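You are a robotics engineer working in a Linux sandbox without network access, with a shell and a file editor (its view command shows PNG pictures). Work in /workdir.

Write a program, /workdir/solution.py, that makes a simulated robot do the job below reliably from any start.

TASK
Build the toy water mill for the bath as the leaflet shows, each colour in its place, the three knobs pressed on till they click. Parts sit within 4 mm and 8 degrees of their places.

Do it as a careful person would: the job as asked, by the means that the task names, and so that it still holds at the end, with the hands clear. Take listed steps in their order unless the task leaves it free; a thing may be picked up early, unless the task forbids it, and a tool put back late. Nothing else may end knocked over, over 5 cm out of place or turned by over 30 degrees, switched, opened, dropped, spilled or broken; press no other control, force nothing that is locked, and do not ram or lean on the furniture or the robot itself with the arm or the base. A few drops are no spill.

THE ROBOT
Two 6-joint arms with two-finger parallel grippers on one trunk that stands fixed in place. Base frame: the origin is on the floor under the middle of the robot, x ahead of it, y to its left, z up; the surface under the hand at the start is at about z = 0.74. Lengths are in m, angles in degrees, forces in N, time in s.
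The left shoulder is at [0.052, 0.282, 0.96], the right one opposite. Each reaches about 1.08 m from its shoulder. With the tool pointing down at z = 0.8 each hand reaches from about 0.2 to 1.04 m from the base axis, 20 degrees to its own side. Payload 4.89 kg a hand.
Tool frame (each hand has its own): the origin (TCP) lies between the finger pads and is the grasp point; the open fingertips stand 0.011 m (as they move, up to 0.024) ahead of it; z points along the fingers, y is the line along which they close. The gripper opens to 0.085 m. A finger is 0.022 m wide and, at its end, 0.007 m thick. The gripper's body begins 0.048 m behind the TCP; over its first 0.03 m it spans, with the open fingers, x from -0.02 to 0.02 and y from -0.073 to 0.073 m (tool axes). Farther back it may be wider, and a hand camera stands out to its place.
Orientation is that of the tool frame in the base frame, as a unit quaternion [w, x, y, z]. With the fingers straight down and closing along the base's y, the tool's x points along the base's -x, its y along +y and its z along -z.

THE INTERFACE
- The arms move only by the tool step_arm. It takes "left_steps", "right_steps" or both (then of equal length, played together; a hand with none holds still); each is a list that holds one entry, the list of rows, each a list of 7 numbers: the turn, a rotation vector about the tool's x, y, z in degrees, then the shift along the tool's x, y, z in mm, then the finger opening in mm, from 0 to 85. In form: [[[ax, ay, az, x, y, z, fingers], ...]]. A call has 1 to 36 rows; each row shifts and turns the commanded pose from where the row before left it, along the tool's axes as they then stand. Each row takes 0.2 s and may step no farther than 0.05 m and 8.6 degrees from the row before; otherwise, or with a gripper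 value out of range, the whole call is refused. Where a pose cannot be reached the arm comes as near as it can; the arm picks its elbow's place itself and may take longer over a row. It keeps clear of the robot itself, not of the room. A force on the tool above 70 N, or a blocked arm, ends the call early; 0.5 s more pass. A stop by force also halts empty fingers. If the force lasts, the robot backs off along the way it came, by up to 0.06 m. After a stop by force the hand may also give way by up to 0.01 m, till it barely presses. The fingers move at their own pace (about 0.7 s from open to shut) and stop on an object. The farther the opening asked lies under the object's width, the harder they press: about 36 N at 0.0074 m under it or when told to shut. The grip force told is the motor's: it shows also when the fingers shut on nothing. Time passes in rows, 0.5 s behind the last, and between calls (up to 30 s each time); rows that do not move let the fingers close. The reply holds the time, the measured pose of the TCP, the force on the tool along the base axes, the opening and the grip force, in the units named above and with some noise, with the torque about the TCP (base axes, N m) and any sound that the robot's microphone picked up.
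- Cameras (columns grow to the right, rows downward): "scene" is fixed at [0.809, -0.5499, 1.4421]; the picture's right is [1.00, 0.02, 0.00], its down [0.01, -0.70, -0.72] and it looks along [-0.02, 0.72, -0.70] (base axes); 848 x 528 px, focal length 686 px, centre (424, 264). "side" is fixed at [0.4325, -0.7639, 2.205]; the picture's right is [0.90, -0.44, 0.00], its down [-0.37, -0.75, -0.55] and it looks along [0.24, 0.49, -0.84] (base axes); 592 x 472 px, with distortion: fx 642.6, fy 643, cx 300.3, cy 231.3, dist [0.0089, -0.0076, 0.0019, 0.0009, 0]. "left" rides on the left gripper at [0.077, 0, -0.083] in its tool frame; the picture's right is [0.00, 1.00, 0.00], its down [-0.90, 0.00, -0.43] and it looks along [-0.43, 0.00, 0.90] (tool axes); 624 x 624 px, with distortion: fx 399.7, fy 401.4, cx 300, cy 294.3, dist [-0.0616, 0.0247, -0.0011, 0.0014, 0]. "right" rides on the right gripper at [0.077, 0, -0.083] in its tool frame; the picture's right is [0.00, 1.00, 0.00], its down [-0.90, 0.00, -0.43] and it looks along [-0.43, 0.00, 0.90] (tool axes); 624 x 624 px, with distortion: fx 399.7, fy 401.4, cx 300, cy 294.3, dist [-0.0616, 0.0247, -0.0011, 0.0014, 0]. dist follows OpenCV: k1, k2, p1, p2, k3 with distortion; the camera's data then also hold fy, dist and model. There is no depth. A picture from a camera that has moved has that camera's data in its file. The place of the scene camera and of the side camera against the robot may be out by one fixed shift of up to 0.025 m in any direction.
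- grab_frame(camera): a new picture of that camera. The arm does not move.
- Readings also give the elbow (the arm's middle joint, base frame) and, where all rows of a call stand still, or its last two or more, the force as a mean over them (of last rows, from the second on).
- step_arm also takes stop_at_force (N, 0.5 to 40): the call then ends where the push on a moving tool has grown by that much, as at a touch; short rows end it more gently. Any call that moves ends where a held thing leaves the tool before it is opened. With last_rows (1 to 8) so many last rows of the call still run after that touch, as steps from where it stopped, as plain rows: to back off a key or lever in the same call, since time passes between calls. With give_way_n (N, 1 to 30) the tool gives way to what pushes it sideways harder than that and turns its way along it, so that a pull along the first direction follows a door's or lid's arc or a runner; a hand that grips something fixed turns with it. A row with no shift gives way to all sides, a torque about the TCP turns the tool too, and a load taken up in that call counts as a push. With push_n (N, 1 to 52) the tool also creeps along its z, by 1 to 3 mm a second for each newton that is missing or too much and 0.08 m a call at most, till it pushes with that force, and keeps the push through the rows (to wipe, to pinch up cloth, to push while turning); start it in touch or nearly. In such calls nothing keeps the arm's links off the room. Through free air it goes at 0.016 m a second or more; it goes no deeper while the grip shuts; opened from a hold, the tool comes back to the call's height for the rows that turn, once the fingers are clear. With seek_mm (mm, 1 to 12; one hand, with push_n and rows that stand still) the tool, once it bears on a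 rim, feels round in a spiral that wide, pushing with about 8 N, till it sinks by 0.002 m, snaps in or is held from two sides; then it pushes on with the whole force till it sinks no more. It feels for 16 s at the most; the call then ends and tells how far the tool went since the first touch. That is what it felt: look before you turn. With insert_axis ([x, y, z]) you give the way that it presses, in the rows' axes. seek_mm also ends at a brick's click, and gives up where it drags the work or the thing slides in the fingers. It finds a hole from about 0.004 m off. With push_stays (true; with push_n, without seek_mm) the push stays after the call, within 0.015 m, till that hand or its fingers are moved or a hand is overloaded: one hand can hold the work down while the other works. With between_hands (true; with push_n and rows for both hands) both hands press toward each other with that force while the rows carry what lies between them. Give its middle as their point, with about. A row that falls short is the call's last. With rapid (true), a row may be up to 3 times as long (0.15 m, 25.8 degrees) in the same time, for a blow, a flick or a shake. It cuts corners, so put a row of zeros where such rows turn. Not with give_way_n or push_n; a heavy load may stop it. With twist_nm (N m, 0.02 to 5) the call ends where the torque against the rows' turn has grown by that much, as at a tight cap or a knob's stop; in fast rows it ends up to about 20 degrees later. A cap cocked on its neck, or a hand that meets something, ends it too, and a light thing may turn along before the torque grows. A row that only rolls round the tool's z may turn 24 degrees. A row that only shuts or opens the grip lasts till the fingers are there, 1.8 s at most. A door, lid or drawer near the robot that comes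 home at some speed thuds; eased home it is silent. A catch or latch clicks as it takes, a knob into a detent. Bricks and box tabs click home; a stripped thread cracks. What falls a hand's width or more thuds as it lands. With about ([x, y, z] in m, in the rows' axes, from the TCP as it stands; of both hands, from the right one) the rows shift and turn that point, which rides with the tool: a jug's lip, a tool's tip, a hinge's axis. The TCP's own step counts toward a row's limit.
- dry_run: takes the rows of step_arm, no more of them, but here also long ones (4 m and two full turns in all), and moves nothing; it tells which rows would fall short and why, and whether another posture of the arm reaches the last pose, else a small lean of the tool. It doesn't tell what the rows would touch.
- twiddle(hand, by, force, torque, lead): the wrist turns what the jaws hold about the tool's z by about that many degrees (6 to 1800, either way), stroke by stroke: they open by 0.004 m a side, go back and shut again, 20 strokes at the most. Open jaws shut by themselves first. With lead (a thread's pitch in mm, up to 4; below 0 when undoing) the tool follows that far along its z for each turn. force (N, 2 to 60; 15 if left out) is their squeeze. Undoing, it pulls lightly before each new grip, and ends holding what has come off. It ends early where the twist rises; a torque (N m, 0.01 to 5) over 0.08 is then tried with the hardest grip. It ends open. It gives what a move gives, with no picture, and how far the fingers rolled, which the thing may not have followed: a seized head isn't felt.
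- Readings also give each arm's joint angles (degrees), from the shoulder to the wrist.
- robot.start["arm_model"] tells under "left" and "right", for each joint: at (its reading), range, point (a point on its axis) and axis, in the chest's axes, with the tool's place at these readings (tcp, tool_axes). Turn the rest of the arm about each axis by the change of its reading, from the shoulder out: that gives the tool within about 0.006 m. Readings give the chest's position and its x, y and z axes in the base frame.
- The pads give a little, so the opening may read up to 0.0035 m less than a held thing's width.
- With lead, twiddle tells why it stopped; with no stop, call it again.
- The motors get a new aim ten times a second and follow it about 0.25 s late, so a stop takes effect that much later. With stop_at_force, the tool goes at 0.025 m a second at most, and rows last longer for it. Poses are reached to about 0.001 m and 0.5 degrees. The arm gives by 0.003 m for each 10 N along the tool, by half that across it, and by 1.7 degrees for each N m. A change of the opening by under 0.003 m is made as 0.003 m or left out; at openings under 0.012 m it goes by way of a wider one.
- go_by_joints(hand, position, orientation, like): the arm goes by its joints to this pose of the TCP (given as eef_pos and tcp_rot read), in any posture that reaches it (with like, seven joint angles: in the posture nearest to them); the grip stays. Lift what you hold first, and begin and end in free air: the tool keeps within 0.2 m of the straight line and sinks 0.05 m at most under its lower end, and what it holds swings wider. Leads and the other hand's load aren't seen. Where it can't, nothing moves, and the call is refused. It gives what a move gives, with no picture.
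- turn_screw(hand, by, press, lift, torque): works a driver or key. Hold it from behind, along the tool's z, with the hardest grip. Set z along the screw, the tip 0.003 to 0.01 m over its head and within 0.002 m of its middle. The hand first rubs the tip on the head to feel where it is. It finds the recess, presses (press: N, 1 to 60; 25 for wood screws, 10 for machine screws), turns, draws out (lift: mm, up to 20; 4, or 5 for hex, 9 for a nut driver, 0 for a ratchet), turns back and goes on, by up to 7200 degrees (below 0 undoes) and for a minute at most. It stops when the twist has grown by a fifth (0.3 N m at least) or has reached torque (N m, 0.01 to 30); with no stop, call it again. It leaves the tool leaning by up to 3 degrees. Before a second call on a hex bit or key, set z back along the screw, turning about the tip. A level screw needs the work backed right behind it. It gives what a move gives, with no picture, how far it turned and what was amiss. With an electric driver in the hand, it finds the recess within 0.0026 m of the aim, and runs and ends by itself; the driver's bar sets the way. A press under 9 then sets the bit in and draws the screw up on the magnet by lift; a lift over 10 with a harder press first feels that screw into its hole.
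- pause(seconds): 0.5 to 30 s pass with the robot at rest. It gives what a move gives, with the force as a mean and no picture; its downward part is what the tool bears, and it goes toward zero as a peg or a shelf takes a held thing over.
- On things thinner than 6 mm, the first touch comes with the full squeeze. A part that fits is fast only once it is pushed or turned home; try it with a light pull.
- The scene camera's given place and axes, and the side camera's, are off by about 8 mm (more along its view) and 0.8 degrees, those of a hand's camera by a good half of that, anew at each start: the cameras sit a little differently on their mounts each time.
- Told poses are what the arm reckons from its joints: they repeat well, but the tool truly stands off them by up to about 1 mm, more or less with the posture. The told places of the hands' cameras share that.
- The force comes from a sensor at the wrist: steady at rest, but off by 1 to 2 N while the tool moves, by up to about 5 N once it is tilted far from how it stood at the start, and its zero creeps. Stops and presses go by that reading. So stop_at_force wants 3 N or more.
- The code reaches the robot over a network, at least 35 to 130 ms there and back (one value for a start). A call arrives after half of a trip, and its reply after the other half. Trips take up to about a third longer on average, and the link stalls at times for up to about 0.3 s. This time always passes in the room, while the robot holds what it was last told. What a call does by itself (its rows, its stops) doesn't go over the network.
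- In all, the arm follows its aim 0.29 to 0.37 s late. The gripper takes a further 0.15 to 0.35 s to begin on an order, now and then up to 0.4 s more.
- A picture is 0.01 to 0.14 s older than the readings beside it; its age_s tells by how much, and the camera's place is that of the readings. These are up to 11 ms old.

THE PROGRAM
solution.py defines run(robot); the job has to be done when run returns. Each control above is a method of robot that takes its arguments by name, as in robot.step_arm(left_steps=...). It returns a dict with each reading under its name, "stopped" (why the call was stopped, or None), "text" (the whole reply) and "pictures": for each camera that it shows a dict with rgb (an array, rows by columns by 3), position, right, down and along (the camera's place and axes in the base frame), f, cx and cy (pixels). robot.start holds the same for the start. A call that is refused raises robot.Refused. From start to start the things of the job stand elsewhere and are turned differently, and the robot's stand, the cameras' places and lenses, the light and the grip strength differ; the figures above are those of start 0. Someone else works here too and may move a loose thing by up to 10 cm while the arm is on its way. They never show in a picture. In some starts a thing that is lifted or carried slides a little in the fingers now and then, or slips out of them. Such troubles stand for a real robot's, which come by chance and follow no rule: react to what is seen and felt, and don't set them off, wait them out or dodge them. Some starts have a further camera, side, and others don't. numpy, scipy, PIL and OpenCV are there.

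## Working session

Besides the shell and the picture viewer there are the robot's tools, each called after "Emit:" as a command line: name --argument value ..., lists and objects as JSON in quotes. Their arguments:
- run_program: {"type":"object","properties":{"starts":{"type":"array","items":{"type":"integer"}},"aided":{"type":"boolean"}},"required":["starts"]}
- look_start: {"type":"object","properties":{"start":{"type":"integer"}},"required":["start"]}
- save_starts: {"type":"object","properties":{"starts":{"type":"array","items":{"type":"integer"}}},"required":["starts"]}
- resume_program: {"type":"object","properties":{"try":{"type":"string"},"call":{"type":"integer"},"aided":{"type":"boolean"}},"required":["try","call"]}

Start 0 reads:
time_s: 0.0
left_eef_pos: [0.5457, 0.2572, 1.0076]
left_tcp_rot: [0.0, 0.0, 1.0, 0.0]
left_wrist_force: [0.0, 0.0, 0.0]
left_torque: [0.0, 0.0, 0.0]
left_grip_width: 0.0853
left_gripper_force: 0.2
left_joint angles: [3.4, 3.5, 0.0, 106.6, 110.1, 90.0, 3.4]
left_elbow: [0.0859, 0.4109, 1.384]
right_eef_pos: [0.5797, -0.2213, 1.0512]
right_tcp_rot: [0.0, 0.0, 1.0, 0.0]
right_wrist_force: [0.0, 0.0, 0.0]
right_torque: [0.0, 0.0, 0.0]
right_grip_width: 0.0853
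right_gripper_force: 0.1
right_joint angles: [7.0, 7.9, 0.0, 95.1, 102.9, 90.0, 7.0]
right_elbow: [0.1168, -0.4061, 1.3809]
chest position: [-0.0001, 0.0001, 0.9601]
chest axes: [[1.0, 0.0, 0.0], [0.0, 1.0, 0.0], [0.0, 0.0, 1.0]]
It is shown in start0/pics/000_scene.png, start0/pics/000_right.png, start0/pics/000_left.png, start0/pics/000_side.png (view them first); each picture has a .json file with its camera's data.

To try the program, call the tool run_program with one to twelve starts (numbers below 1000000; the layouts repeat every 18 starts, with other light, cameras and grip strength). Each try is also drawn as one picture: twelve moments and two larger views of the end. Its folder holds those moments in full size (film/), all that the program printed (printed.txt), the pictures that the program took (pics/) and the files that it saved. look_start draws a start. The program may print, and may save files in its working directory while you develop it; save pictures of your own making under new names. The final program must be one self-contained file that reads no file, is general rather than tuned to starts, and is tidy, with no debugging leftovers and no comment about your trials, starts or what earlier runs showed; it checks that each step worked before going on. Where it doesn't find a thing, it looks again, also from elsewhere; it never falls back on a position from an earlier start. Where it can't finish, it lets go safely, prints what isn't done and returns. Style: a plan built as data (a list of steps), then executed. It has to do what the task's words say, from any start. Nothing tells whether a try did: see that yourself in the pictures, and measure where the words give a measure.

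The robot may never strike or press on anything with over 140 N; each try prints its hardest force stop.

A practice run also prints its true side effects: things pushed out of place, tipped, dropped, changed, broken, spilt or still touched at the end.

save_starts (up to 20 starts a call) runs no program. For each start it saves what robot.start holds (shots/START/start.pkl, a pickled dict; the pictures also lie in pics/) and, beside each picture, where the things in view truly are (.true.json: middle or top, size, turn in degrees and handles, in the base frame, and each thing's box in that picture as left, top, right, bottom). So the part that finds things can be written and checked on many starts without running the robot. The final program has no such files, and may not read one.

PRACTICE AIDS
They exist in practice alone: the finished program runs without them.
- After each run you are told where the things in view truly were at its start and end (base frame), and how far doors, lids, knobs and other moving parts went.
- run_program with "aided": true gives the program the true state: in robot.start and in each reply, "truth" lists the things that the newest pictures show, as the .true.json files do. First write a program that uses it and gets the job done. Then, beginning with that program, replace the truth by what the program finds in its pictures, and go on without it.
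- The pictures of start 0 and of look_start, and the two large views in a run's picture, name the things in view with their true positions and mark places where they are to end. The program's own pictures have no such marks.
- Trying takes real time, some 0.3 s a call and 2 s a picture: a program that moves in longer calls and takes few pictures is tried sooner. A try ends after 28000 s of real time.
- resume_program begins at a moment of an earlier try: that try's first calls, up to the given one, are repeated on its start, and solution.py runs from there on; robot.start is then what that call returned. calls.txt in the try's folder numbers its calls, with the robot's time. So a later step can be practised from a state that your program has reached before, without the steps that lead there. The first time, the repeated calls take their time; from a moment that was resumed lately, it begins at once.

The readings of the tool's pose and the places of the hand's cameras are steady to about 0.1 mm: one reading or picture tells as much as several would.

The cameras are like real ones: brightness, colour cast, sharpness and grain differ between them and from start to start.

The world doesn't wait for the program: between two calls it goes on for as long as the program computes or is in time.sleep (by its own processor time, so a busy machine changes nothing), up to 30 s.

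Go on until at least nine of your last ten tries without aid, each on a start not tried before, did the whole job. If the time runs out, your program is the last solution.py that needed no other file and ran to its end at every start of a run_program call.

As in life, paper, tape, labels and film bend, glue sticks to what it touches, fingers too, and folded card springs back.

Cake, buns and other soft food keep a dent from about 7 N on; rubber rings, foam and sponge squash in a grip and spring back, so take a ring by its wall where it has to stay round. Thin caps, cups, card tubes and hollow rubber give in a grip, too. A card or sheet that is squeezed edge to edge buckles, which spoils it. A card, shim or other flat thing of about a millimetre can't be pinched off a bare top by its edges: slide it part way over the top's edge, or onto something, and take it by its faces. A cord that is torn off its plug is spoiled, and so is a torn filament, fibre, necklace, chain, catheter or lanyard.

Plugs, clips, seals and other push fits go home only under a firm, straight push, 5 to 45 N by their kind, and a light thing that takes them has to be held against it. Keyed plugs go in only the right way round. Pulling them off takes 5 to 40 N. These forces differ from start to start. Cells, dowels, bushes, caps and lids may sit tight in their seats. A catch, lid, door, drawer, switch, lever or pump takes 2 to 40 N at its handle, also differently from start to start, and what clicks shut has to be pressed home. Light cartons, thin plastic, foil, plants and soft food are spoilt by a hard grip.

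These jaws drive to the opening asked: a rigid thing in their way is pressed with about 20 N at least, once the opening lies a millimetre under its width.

```bash
cd /workdir; ls -laR . | head -50; cat start0/pics/*.json; nproc; free -g; python3 -c "import cv2, scipy, numpy; print(cv2.__version__, scipy.__version__, numpy.__version__)"
```

```text
.:
total 16
drwxr-xr-x  4 agent agent 4096 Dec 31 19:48 .
drwxr-xr-x 22 root  root  4096 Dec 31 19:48 ..
drwxr-xr-x  2 agent agent 4096 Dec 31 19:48 pics
drwxr-xr-x  3 agent agent 4096 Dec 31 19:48 start0

./pics:
total 8
drwxr-xr-x 2 agent agent 4096 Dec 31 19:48 .
drwxr-xr-x 4 agent agent 4096 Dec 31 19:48 ..

./start0:
total 12
drwxr-xr-x 3 agent agent 4096 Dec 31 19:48 .
drwxr-xr-x 4 agent agent 4096 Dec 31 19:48 ..
drwxr-xr-x 2 agent agent 4096 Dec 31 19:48 pics

./start0/pics:
total 2084
drwxr-xr-x 2 agent agent   4096 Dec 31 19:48 .
drwxr-xr-x 3 agent agent   4096 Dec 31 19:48 ..
-rw-r--r-- 1 agent agent    276 Jan  1  1970 000_left.json
-rw-r--r-- 1 agent agent 464179 Jan  1  1970 000_left.png
-rw-r--r-- 1 agent agent    276 Jan  1  1970 000_right.json
-rw-r--r-- 1 agent agent 508257 Jan  1  1970 000_right.png
-rw-r--r-- 1 agent agent    197 Jan  1  1970 000_scene.json
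-rw-r--r-- 1 agent agent 728431 Jan  1  1970 000_scene.png
-rw-r--r-- 1 agent agent    275 Jan  1  1970 000_side.json
-rw-r--r-- 1 agent agent 399510 Jan  1  1970 000_side.png
{"position": [0.4698, 0.2573, 1.0908], "right": [0.0011, 1.0, -0.0006], "down": [0.9019, -0.0007, 0.4318], "along": [0.4318, -0.0011, -0.9019], "f": 399.7, "cx": 300.0, "cy": 294.3, "fy": 401.4, "dist": [-0.0616, 0.0247, -0.0011, 0.0014, 0], "model": "radial", "age_s": 0.086}{"position": [0.5028, -0.2217, 1.1334], "right": [0.0012, 1.0, -0.0002], "down": [0.9022, -0.001, 0.4313], "along": [0.4313, -0.0007, -0.9022], "f": 399.7, "cx": 300.0, "cy": 294.3, "fy": 401.4, "dist": [-0.0616, 0.0247, -0.0011, 0.0014, 0], "model": "radial", "age_s": 0.096}{"position": [0.809, -0.5499, 1.4421], "right": [0.9998, 0.0213, 0.0], "down": [0.0148, -0.6956, -0.7183], "along": [-0.0153, 0.7181, -0.6958], "f": 686.2, "cx": 424.0, "cy": 264.0, "age_s": 0.067}{"position": [0.4325, -0.7639, 2.205], "right": [0.8991, -0.4376, 0.0], "down": [-0.3665, -0.753, -0.5466], "along": [0.2392, 0.4915, -0.8374], "f": 642.6, "cx": 300.3, "cy": 231.3, "fy": 643.0, "dist": [0.0089, -0.0076, 0.0019, 0.0009, 0], "model": "radial", "age_s": 0.084}2
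               total        used        free      shared  buff/cache   available
Mem:               3           0           3           0           0           3
Swap:              0           0           0
4.12.0 1.16.1 2.3.5
```

View /workdir/start0/pics/000_scene.png

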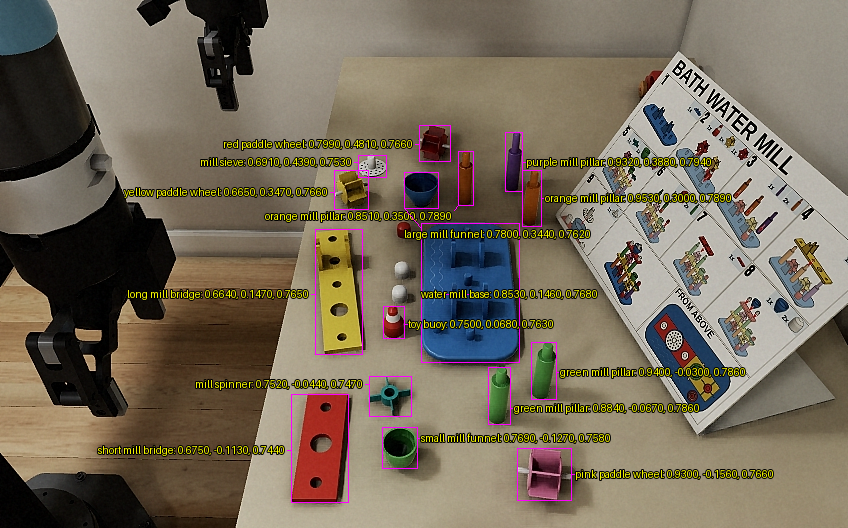

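View /workdir/start0/pics/000_right.png

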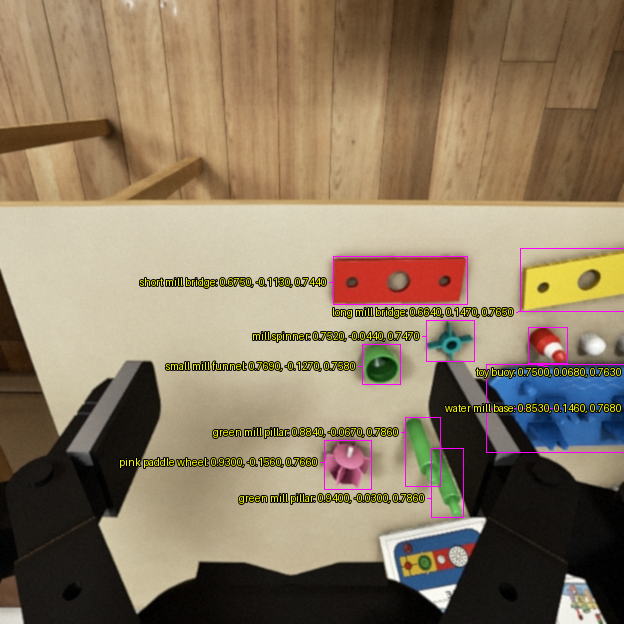

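View /workdir/start0/pics/000_left.png

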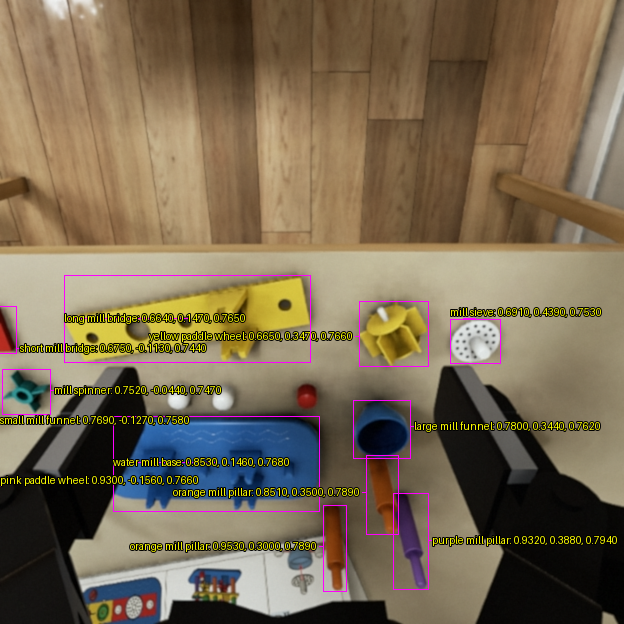

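View /workdir/start0/pics/000_side.png

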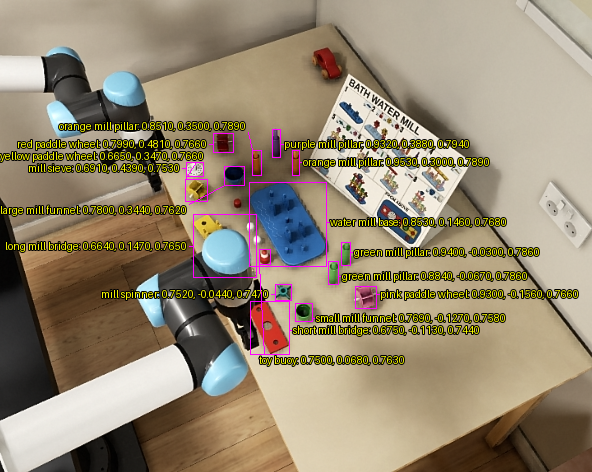

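Emit:
save_starts --starts '[0,1,2,3,4,5,6,7,8,9,10,11,12,13,14,15,16,17]'

```text
shots/0: start.pkl, pics/000_scene.true.json, pics/000_right.true.json, pics/000_left.true.json, pics/000_side.true.json
shots/1: start.pkl, pics/000_scene.true.json, pics/000_right.true.json, pics/000_left.true.json, pics/000_side.true.json
shots/2: start.pkl, pics/000_scene.true.json, pics/000_right.true.json, pics/000_left.true.json, pics/000_side.true.json
shots/3: start.pkl, pics/000_scene.true.json, pics/000_right.true.json, pics/000_left.true.json, pics/000_side.true.json
shots/4: start.pkl, pics/000_scene.true.json, pics/000_right.true.json, pics/000_left.true.json, pics/000_side.true.json
shots/5: start.pkl, pics/000_scene.true.json, pics/000_right.true.json, pics/000_left.true.json, pics/000_side.true.json
shots/6: start.pkl, pics/000_scene.true.json, pics/000_right.true.json, pics/000_left.true.json, pics/000_side.true.json
shots/7: start.pkl, pics/000_scene.true.json, pics/000_right.true.json, pics/000_left.true.json, pics/000_side.true.json
shots/8: start.pkl, pics/000_scene.true.json, pics/000_right.true.json, pics/000_left.true.json, pics/000_side.true.json
shots/9: start.pkl, pics/000_scene.true.json, pics/000_right.true.json, pics/000_left.true.json, pics/000_side.true.json
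shots/10: start.pkl, pics/000_scene.true.json, pics/000_right.true.json, pics/000_left.true.json, pics/000_side.true.json
shots/11: start.pkl, pics/000_scene.true.json, pics/000_right.true.json, pics/000_left.true.json, pics/000_side.true.json
shots/12: start.pkl, pics/000_scene.true.json, pics/000_right.true.json, pics/000_left.true.json, pics/000_side.true.json
shots/13: start.pkl, pics/000_scene.true.json, pics/000_right.true.json, pics/000_left.true.json, pics/000_side.true.json
shots/14: start.pkl, pics/000_scene.true.json, pics/000_right.true.json, pics/000_left.true.json, pics/000_side.true.json
shots/15: start.pkl, pics/000_scene.true.json, pics/000_right.true.json, pics/000_left.true.json, pics/000_side.true.json
shots/16: start.pkl, pics/000_scene.true.json, pics/000_right.true.json, pics/000_left.true.json, pics/000_side.true.json
shots/17: start.pkl, pics/000_scene.true.json, pics/000_right.true.json, pics/000_left.true.json, pics/000_side.true.json
```

```bash
cd /workdir; ls shots/0 shots/0/pics; cat shots/0/pics/000_scene.true.json; echo; python3 -c "
import pickle
s=pickle.load(open('shots/0/start.pkl','rb'))
for k,v in s.items():
    if k!='pictures': print(k, repr(v))
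for k,v in s['pictures'].items(): print(k, {a:(b if a!='rgb' else b.shape) for a,b in v.items()})
"
```

```text
shots/0:
pics
start.pkl

shots/0/pics:
000_left.json
000_left.png
000_left.true.json
000_right.json
000_right.png
000_right.true.json
000_scene.json
000_scene.png
000_scene.true.json
000_side.json
000_side.png
000_side.true.json
{"time_s": 0.0, "things": [{"name": "water mill base", "centre": [0.853, 0.146, 0.768], "size": [0.27, 0.13, 0.056], "yaw": -90.0, "tilt": 0, "foot_top_z": [0.74, 0.796], "box": [421, 223, 519, 362]}, {"name": "orange mill pillar", "centre": [0.851, 0.35, 0.789], "size": [0.022, 0.021, 0.098], "yaw": -66.0, "tilt": 0, "foot_top_z": [0.74, 0.838], "box": [458, 151, 473, 205]}, {"name": "green mill pillar", "centre": [0.94, -0.03, 0.786], "size": [0.022, 0.021, 0.093], "yaw": -74.0, "tilt": 0, "foot_top_z": [0.74, 0.833], "box": [531, 342, 556, 399]}, {"name": "orange mill pillar", "centre": [0.953, 0.3, 0.789], "size": [0.022, 0.021, 0.098], "yaw": -78.0, "tilt": 0, "foot_top_z": [0.74, 0.838], "box": [522, 170, 541, 226]}, {"name": "green mill pillar", "centre": [0.884, -0.067, 0.786], "size": [0.022, 0.021, 0.093], "yaw": -88.0, "tilt": 0, "foot_top_z": [0.74, 0.833], "box": [488, 367, 510, 424]}, {"name": "purple mill pillar", "centre": [0.932, 0.388, 0.794], "size": [0.022, 0.021, 0.108], "yaw": -98.0, "tilt": 0, "foot_top_z": [0.74, 0.848], "box": [505, 132, 522, 191]}, {"name": "red paddle wheel", "centre": [0.799, 0.481, 0.766], "size": [0.058, 0.058, 0.051], "yaw": -112.0, "tilt": 0, "foot_top_z": [0.74, 0.791], "box": [419, 125, 450, 161]}, {"name": "yellow paddle wheel", "centre": [0.665, 0.347, 0.766], "size": [0.058, 0.058, 0.051], "yaw": -59.0, "tilt": 0, "foot_top_z": [0.74, 0.791], "box": [334, 170, 368, 209]}, {"name": "pink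 paddle wheel", "centre": [0.93, -0.156, 0.766], "size": [0.058, 0.058, 0.051], "yaw": -97.0, "tilt": 0, "foot_top_z": [0.74, 0.791], "box": [517, 448, 571, 500]}, {"name": "long mill bridge", "centre": [0.664, 0.147, 0.765], "size": [0.24, 0.05, 0.05], "yaw": -79.0, "tilt": 0, "foot_top_z": [0.74, 0.79], "box": [315, 229, 362, 354]}, {"name": "short mill bridge", "centre": [0.675, -0.113, 0.744], "size": [0.14, 0.05, 0.008], "yaw": -89.0, "tilt": 0, "foot_top_z": [0.74, 0.748], "box": [291, 394, 348, 502]}, {"name": "mill spinner", "centre": [0.752, -0.044, 0.747], "size": [0.052, 0.052, 0.014], "yaw": -77.0, "tilt": 0, "foot_top_z": [0.74, 0.754], "box": [369, 376, 411, 416]}, {"name": "small mill funnel", "centre": [0.769, -0.127, 0.758], "size": [0.04, 0.04, 0.036], "yaw": -69.0, "tilt": 0, "foot_top_z": [0.74, 0.776], "box": [382, 427, 417, 468]}, {"name": "large mill funnel", "centre": [0.78, 0.344, 0.762], "size": [0.056, 0.056, 0.044], "yaw": -96.0, "tilt": 0, "foot_top_z": [0.74, 0.784], "box": [404, 172, 438, 208]}, {"name": "mill sieve", "centre": [0.691, 0.439, 0.753], "size": [0.05, 0.05, 0.026], "yaw": -93.0, "tilt": 0, "foot_top_z": [0.74, 0.766], "box": [358, 155, 386, 177]}, {"name": "toy buoy", "centre": [0.75, 0.068, 0.763], "size": [0.028, 0.027, 0.047], "yaw": -80.0, "tilt": 0, "foot_top_z": [0.74, 0.787], "box": [383, 306, 404, 338]}]}
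stopped None
text 'time_s: 0.0\nleft_eef_pos: [0.5457, 0.2572, 1.0076]\nleft_tcp_rot: [0.0, 0.0, 1.0, 0.0]\nleft_wrist_force: [0.0, 0.0, 0.0]\nleft_torque: [0.0, 0.0, 0.0]\nleft_grip_width: 0.0853\nleft_gripper_force: 0.2\nleft_joint angles: [3.4, 3.5, 0.0, 106.6, 110.1, 90.0, 3.4]\nleft_elbow: [0.0859, 0.4109, 1.384]\nright_eef_pos: [0.5797, -0.2213, 1.0512]\nright_tcp_rot: [0.0, 0.0, 1.0, 0.0]\nright_wrist_force: [0.0, 0.0, 0.0]\nright_torque: [0.0, 0.0, 0.0]\nright_grip_width: 0.0853\nright_gripper_force: 0.1\nright_joint angles: [7.0, 7.9, 0.0, 95.1, 102.9, 90.0, 7.0]\nright_elbow: [0.1168, -0.4061, 1.3809]\nchest position: [-0.0001, 0.0001, 0.9601]\nchest axes: [[1.0, 0.0, 0.0], [0.0, 1.0, 0.0], [0.0, 0.0, 1.0]]'
time_s 0.0
left_eef_pos [0.5457, 0.2572, 1.0076]
left_tcp_rot [0.0, 0.0, 1.0, 0.0]
left_wrist_force [0.0, 0.0, 0.0]
left_torque [0.0, 0.0, 0.0]
left_grip_width 0.0853
left_gripper_force 0.2
left_joint angles [3.4, 3.5, 0.0, 106.6, 110.1, 90.0, 3.4]
left_elbow [0.0859, 0.4109, 1.384]
right_eef_pos [0.5797, -0.2213, 1.0512]
right_tcp_rot [0.0, 0.0, 1.0, 0.0]
right_wrist_force [0.0, 0.0, 0.0]
right_torque [0.0, 0.0, 0.0]
right_grip_width 0.0853
right_gripper_force 0.1
right_joint angles [7.0, 7.9, 0.0, 95.1, 102.9, 90.0, 7.0]
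right_elbow [0.1168, -0.4061, 1.3809]
chest position [-0.0001, 0.0001, 0.9601]
chest axes [[1.0, 0.0, 0.0], [0.0, 1.0, 0.0], [0.0, 0.0, 1.0]]
arm_model {'left': {'at': [3.37, 3.52, 0.0, 106.55, 110.11, 90.0, 3.38], 'range': [[-170.0, 170.0], [-95.0, 112.0], [0.0, 0.0], [2.0, 164.0], [-66.0, 273.0], [-170.0, 170.0], [-175.0, 175.0]], 'point': [[0.06, 0.42, 0.0], [0.0519, 0.2822, 0.0], [0.0519, 0.2822, 0.0], [0.0857, 0.4115, 0.4242], [0.4532, 0.3898, 0.2896], [0.4457, 0.263, 0.2896], [0.5456, 0.2572, 0.1897]], 'axis': [[0.0, 0.0, -1.0], [0.0588, 0.9983, 0.0], [0.0, 0.0, 0.0], [0.0588, 0.9983, 0.0], [-0.0588, -0.9983, 0.0], [0.9983, -0.0588, 0.0006], [-0.0006, 0.0, 1.0]], 'slides': [False, False, False, False, False, False, False], 'tcp': [0.5457, 0.2572, 0.0476], 'tool_axes': [[-1.0, -0.0001, -0.0006], [-0.0001, 1.0, 0.0], [0.0006, 0.0, -1.0]]}, 'right': {'at': [6.99, 7.86, 0.0, 95.09, 102.94, 90.0, 6.99], 'range': [[-170.0, 170.0], [-95.0, 112.0], [0.0, 0.0], [2.0, 164.0], [-66.0, 273.0], [-170.0, 170.0], [-175.0, 175.0]], 'point': [[0.06, -0.42, 0.0], [0.0432, -0.283, 0.0], [0.0432, -0.283, 0.0], [0.1168, -0.406, 0.421], [0.496, -0.3595, 0.3332], [0.4805, -0.2334, 0.3332], [0.5798, -0.2213, 0.2331]], 'axis': [[0.0, 0.0, 1.0], [-0.1217, 0.9926, 0.0], [0.0, 0.0, 0.0], [-0.1217, 0.9926, 0.0], [0.1217, -0.9926, 0.0], [-0.9926, -0.1217, 0.0002], [-0.0002, 0.0, -1.0]], 'slides': [False, False, False, False, False, False, False], 'tcp': [0.5797, -0.2213, 0.0911], 'tool_axes': [[-1.0, 0.0001, 0.0002], [0.0001, 1.0, 0.0], [-0.0002, 0.0, -1.0]]}}
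scene {'position': array([ 0.809 , -0.5499,  1.4421]), 'right': array([0.9998, 0.0213, 0.    ]), 'down': array([ 0.0148, -0.6956, -0.7183]), 'along': array([-0.0153,  0.7181, -0.6958]), 'f': 686.2, 'cx': 424.0, 'cy': 264.0, 'age_s': 0.067, 'rgb': (528, 848, 3)}
right {'position': array([ 0.5028, -0.2217,  1.1334]), 'right': array([ 1.2e-03,  1.0e+00, -2.0e-04]), 'down': array([ 0.9022, -0.001 ,  0.4313]), 'along': array([ 4.313e-01, -7.000e-04, -9.022e-01]), 'f': 399.7, 'cx': 300.0, 'cy': 294.3, 'fy': 401.4, 'dist': array([-0.0616,  0.0247, -0.0011,  0.0014,  0.    ]), 'model': 'radial', 'age_s': 0.096, 'rgb': (624, 624, 3)}
left {'position': array([0.4698, 0.2573, 1.0908]), 'right': array([ 1.1e-03,  1.0e+00, -6.0e-04]), 'down': array([ 9.019e-01, -7.000e-04,  4.318e-01]), 'along': array([ 0.4318, -0.0011, -0.9019]), 'f': 399.7, 'cx': 300.0, 'cy': 294.3, 'fy': 401.4, 'dist': array([-0.0616,  0.0247, -0.0011,  0.0014,  0.    ]), 'model': 'radial', 'age_s': 0.086, 'rgb': (624, 624, 3)}
side {'position': array([ 0.4325, -0.7639,  2.205 ]), 'right': array([ 0.8991, -0.4376,  0.    ]), 'down': array([-0.3665, -0.753 , -0.5466]), 'along': array([ 0.2392,  0.4915, -0.8374]), 'f': 642.6, 'cx': 300.3, 'cy': 231.3, 'fy': 643.0, 'dist': array([ 0.0089, -0.0076,  0.0019,  0.0009,  0.    ]), 'model': 'radial', 'age_s': 0.084, 'rgb': (472, 592, 3)}
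```

```bash
cd /workdir; mkdir -p view; python3 -c "
import pickle, cv2, numpy as np
ims=[]
for i in range(18):
    s=pickle.load(open(f'shots/{i}/start.pkl','rb'))
    p=s['pictures']
    print(i, {k:(v['rgb'].shape, round(v['f']), np.round(v['position'],2).tolist()) for k,v in p.items()}, s['left_eef_pos'], s['right_eef_pos'], s['chest position'])
    im=cv2.cvtColor(p['scene']['rgb'],cv2.COLOR_RGB2BGR)
    im=cv2.resize(im,(800,500))
    cv2.putText(im,str(i),(10,40),0,1.3,(0,0,255),3)
    ims.append(im)
for k in range(3):
    a=ims[6*k:6*k+6]
    cv2.imwrite(f'view/m{k}.png',np.vstack([np.hstack(a[0:2]),np.hstack(a[2:4]),np.hstack(a[4:6])]))
s=pickle.load(open(f'shots/0/start.pkl','rb'))
im=cv2.cvtColor(s['pictures']['scene']['rgb'],cv2.COLOR_RGB2BGR)
cv2.imwrite('view/l0.png',cv2.resize(im[40:450,540:848],None,fx=3.5,fy=3.5,interpolation=cv2.INTER_CUBIC))
cv2.imwrite('view/p0.png',cv2.resize(im[110:520,280:590],None,fx=3.5,fy=3.5,interpolation=cv2.INTER_CUBIC))
"
```

```text
0 {'scene': ((528, 848, 3), 686, [0.81, -0.55, 1.44]), 'right': ((624, 624, 3), 400, [0.5, -0.22, 1.13]), 'left': ((624, 624, 3), 400, [0.47, 0.26, 1.09]), 'side': ((472, 592, 3), 643, [0.43, -0.76, 2.2])} [0.5457, 0.2572, 1.0076] [0.5797, -0.2213, 1.0512] [-0.0001, 0.0001, 0.9601]
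1 {'scene': ((528, 848, 3), 590, [0.53, 0.8, 1.38]), 'right': ((624, 624, 3), 400, [0.5, -0.23, 1.12]), 'left': ((624, 624, 3), 400, [0.56, 0.24, 1.16]), 'side': ((472, 592, 3), 643, [0.59, -0.32, 1.62])} [0.6329, 0.2396, 1.0806] [0.5815, -0.234, 1.0388] [0.0001, 0.0, 0.96]
2 {'scene': ((528, 848, 3), 588, [0.43, 0.78, 1.4]), 'right': ((624, 624, 3), 400, [0.48, -0.25, 1.09]), 'left': ((624, 624, 3), 400, [0.45, 0.17, 1.16]), 'side': ((472, 592, 3), 642, [0.26, -0.16, 1.55])} [0.5327, 0.1747, 1.0729] [0.5538, -0.2504, 1.0095] [-0.0, -0.0001, 0.9599]
3 {'scene': ((528, 848, 3), 550, [0.76, 0.7, 1.58]), 'right': ((624, 624, 3), 400, [0.49, -0.28, 1.1]), 'left': ((624, 624, 3), 400, [0.54, 0.24, 1.13]), 'side': ((472, 592, 3), 570, [0.31, -0.18, 1.58])} [0.6136, 0.2444, 1.0457] [0.5712, -0.2756, 1.0145] [0.0001, 0.0, 0.9601]
4 {'scene': ((528, 848, 3), 632, [0.48, -0.33, 1.63]), 'right': ((624, 624, 3), 400, [0.52, -0.31, 1.14]), 'left': ((624, 624, 3), 400, [0.46, 0.28, 1.12]), 'side': ((472, 592, 3), 479, [0.65, 0.78, 1.47])} [0.5378, 0.2801, 1.0397] [0.5936, -0.3108, 1.0573] [0.0, -0.0, 0.96]
5 {'scene': ((528, 848, 3), 676, [0.75, -0.41, 1.58]), 'right': ((624, 624, 3), 400, [0.52, -0.22, 1.14]), 'left': ((624, 624, 3), 400, [0.48, 0.23, 1.12]), 'side': ((472, 592, 3), 484, [0.46, 0.6, 1.56])} [0.5551, 0.2276, 1.0405] [0.5946, -0.2235, 1.0604] [-0.0001, 0.0001, 0.9599]
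6 {'scene': ((528, 848, 3), 562, [0.56, 0.8, 1.35]), 'right': ((624, 624, 3), 400, [0.59, -0.22, 1.09]), 'left': ((624, 624, 3), 400, [0.5, 0.25, 1.13]), 'side': ((472, 592, 3), 517, [1.03, -0.32, 1.57])} [0.5819, 0.246, 1.0467] [0.6711, -0.216, 1.0111] [-0.0002, 0.0, 0.9599]
7 {'scene': ((528, 848, 3), 630, [0.63, 0.82, 1.37]), 'right': ((624, 624, 3), 400, [0.52, -0.19, 1.1]), 'left': ((624, 624, 3), 400, [0.49, 0.27, 1.12]), 'side': ((472, 592, 3), 550, [0.98, -0.4, 1.53])} [0.5657, 0.2657, 1.0399] [0.5957, -0.1947, 1.0185] [0.0, -0.0, 0.96]
8 {'scene': ((528, 848, 3), 636, [0.38, 0.79, 1.37]), 'right': ((624, 624, 3), 400, [0.44, -0.22, 1.13]), 'left': ((624, 624, 3), 400, [0.47, 0.24, 1.12]), 'side': ((472, 592, 3), 606, [0.63, -0.58, 1.4])} [0.5481, 0.2352, 1.0394] [0.5165, -0.2185, 1.0515] [0.0, 0.0, 0.9601]
9 {'scene': ((528, 848, 3), 548, [0.61, 0.69, 1.54]), 'right': ((624, 624, 3), 400, [0.46, -0.17, 1.1]), 'left': ((624, 624, 3), 400, [0.44, 0.21, 1.13]), 'side': ((472, 592, 3), 595, [0.78, -0.42, 1.54])} [0.5194, 0.2116, 1.0444] [0.5348, -0.1671, 1.0243] [0.0001, 0.0001, 0.9598]
10 {'scene': ((528, 848, 3), 678, [0.63, -0.61, 1.35]), 'right': ((624, 624, 3), 400, [0.53, -0.28, 1.08]), 'left': ((624, 624, 3), 400, [0.51, 0.34, 1.11]), 'side': ((472, 592, 3), 515, [0.95, 0.82, 1.36])} [0.5883, 0.3401, 1.0267] [0.6034, -0.2799, 0.9968] [0.0003, -0.0001, 0.96]
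11 {'scene': ((528, 848, 3), 526, [0.47, 0.59, 1.56]), 'right': ((624, 624, 3), 400, [0.46, -0.17, 1.07]), 'left': ((624, 624, 3), 400, [0.44, 0.21, 1.13]), 'side': ((472, 592, 3), 560, [0.53, -0.32, 1.56])} [0.5206, 0.2078, 1.043] [0.534, -0.1709, 0.9856] [-0.0002, 0.0, 0.96]
12 {'scene': ((528, 848, 3), 654, [0.34, -0.15, 1.55]), 'right': ((624, 624, 3), 400, [0.51, -0.21, 1.11]), 'left': ((624, 624, 3), 400, [0.57, 0.35, 1.12]), 'side': ((472, 592, 3), 463, [0.79, 0.73, 1.55])} [0.6447, 0.3492, 1.0386] [0.5889, -0.2091, 1.0305] [-0.0, 0.0, 0.9601]
13 {'scene': ((528, 848, 3), 587, [0.44, 0.8, 1.35]), 'right': ((624, 624, 3), 400, [0.61, -0.35, 1.15]), 'left': ((624, 624, 3), 400, [0.54, 0.23, 1.11]), 'side': ((472, 592, 3), 459, [1.18, 0.54, 1.59])} [0.614, 0.2319, 1.029] [0.6905, -0.3548, 1.0628] [0.0, -0.0001, 0.9599]
14 {'scene': ((528, 848, 3), 676, [0.77, -0.41, 1.56]), 'right': ((624, 624, 3), 400, [0.46, -0.17, 1.14]), 'left': ((624, 624, 3), 400, [0.54, 0.21, 1.11]), 'side': ((472, 592, 3), 456, [0.81, 0.68, 1.56])} [0.6224, 0.208, 1.0315] [0.5352, -0.1667, 1.0591] [-0.0001, -0.0, 0.96]
15 {'scene': ((528, 848, 3), 560, [0.62, 0.66, 1.59]), 'right': ((624, 624, 3), 400, [0.44, -0.21, 1.11]), 'left': ((624, 624, 3), 400, [0.55, 0.22, 1.15]), 'side': ((472, 592, 3), 596, [0.35, -0.19, 1.59])} [0.6256, 0.2199, 1.067] [0.5204, -0.2093, 1.0234] [-0.0, 0.0, 0.96]
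16 {'scene': ((528, 848, 3), 548, [0.76, 0.77, 1.5]), 'right': ((624, 624, 3), 400, [0.47, -0.27, 1.08]), 'left': ((624, 624, 3), 400, [0.52, 0.27, 1.08]), 'side': ((472, 592, 3), 564, [0.88, -0.49, 1.58])} [0.5957, 0.2733, 0.9974] [0.5447, -0.2714, 0.9966] [-0.0, -0.0, 0.9601]
17 {'scene': ((528, 848, 3), 617, [0.65, -0.42, 1.52]), 'right': ((624, 624, 3), 400, [0.54, -0.18, 1.09]), 'left': ((624, 624, 3), 400, [0.5, 0.33, 1.12]), 'side': ((472, 592, 3), 557, [0.94, 0.82, 1.39])} [0.5743, 0.3319, 1.0389] [0.6201, -0.1778, 1.0092] [0.0001, 0.0001, 0.9601]
```

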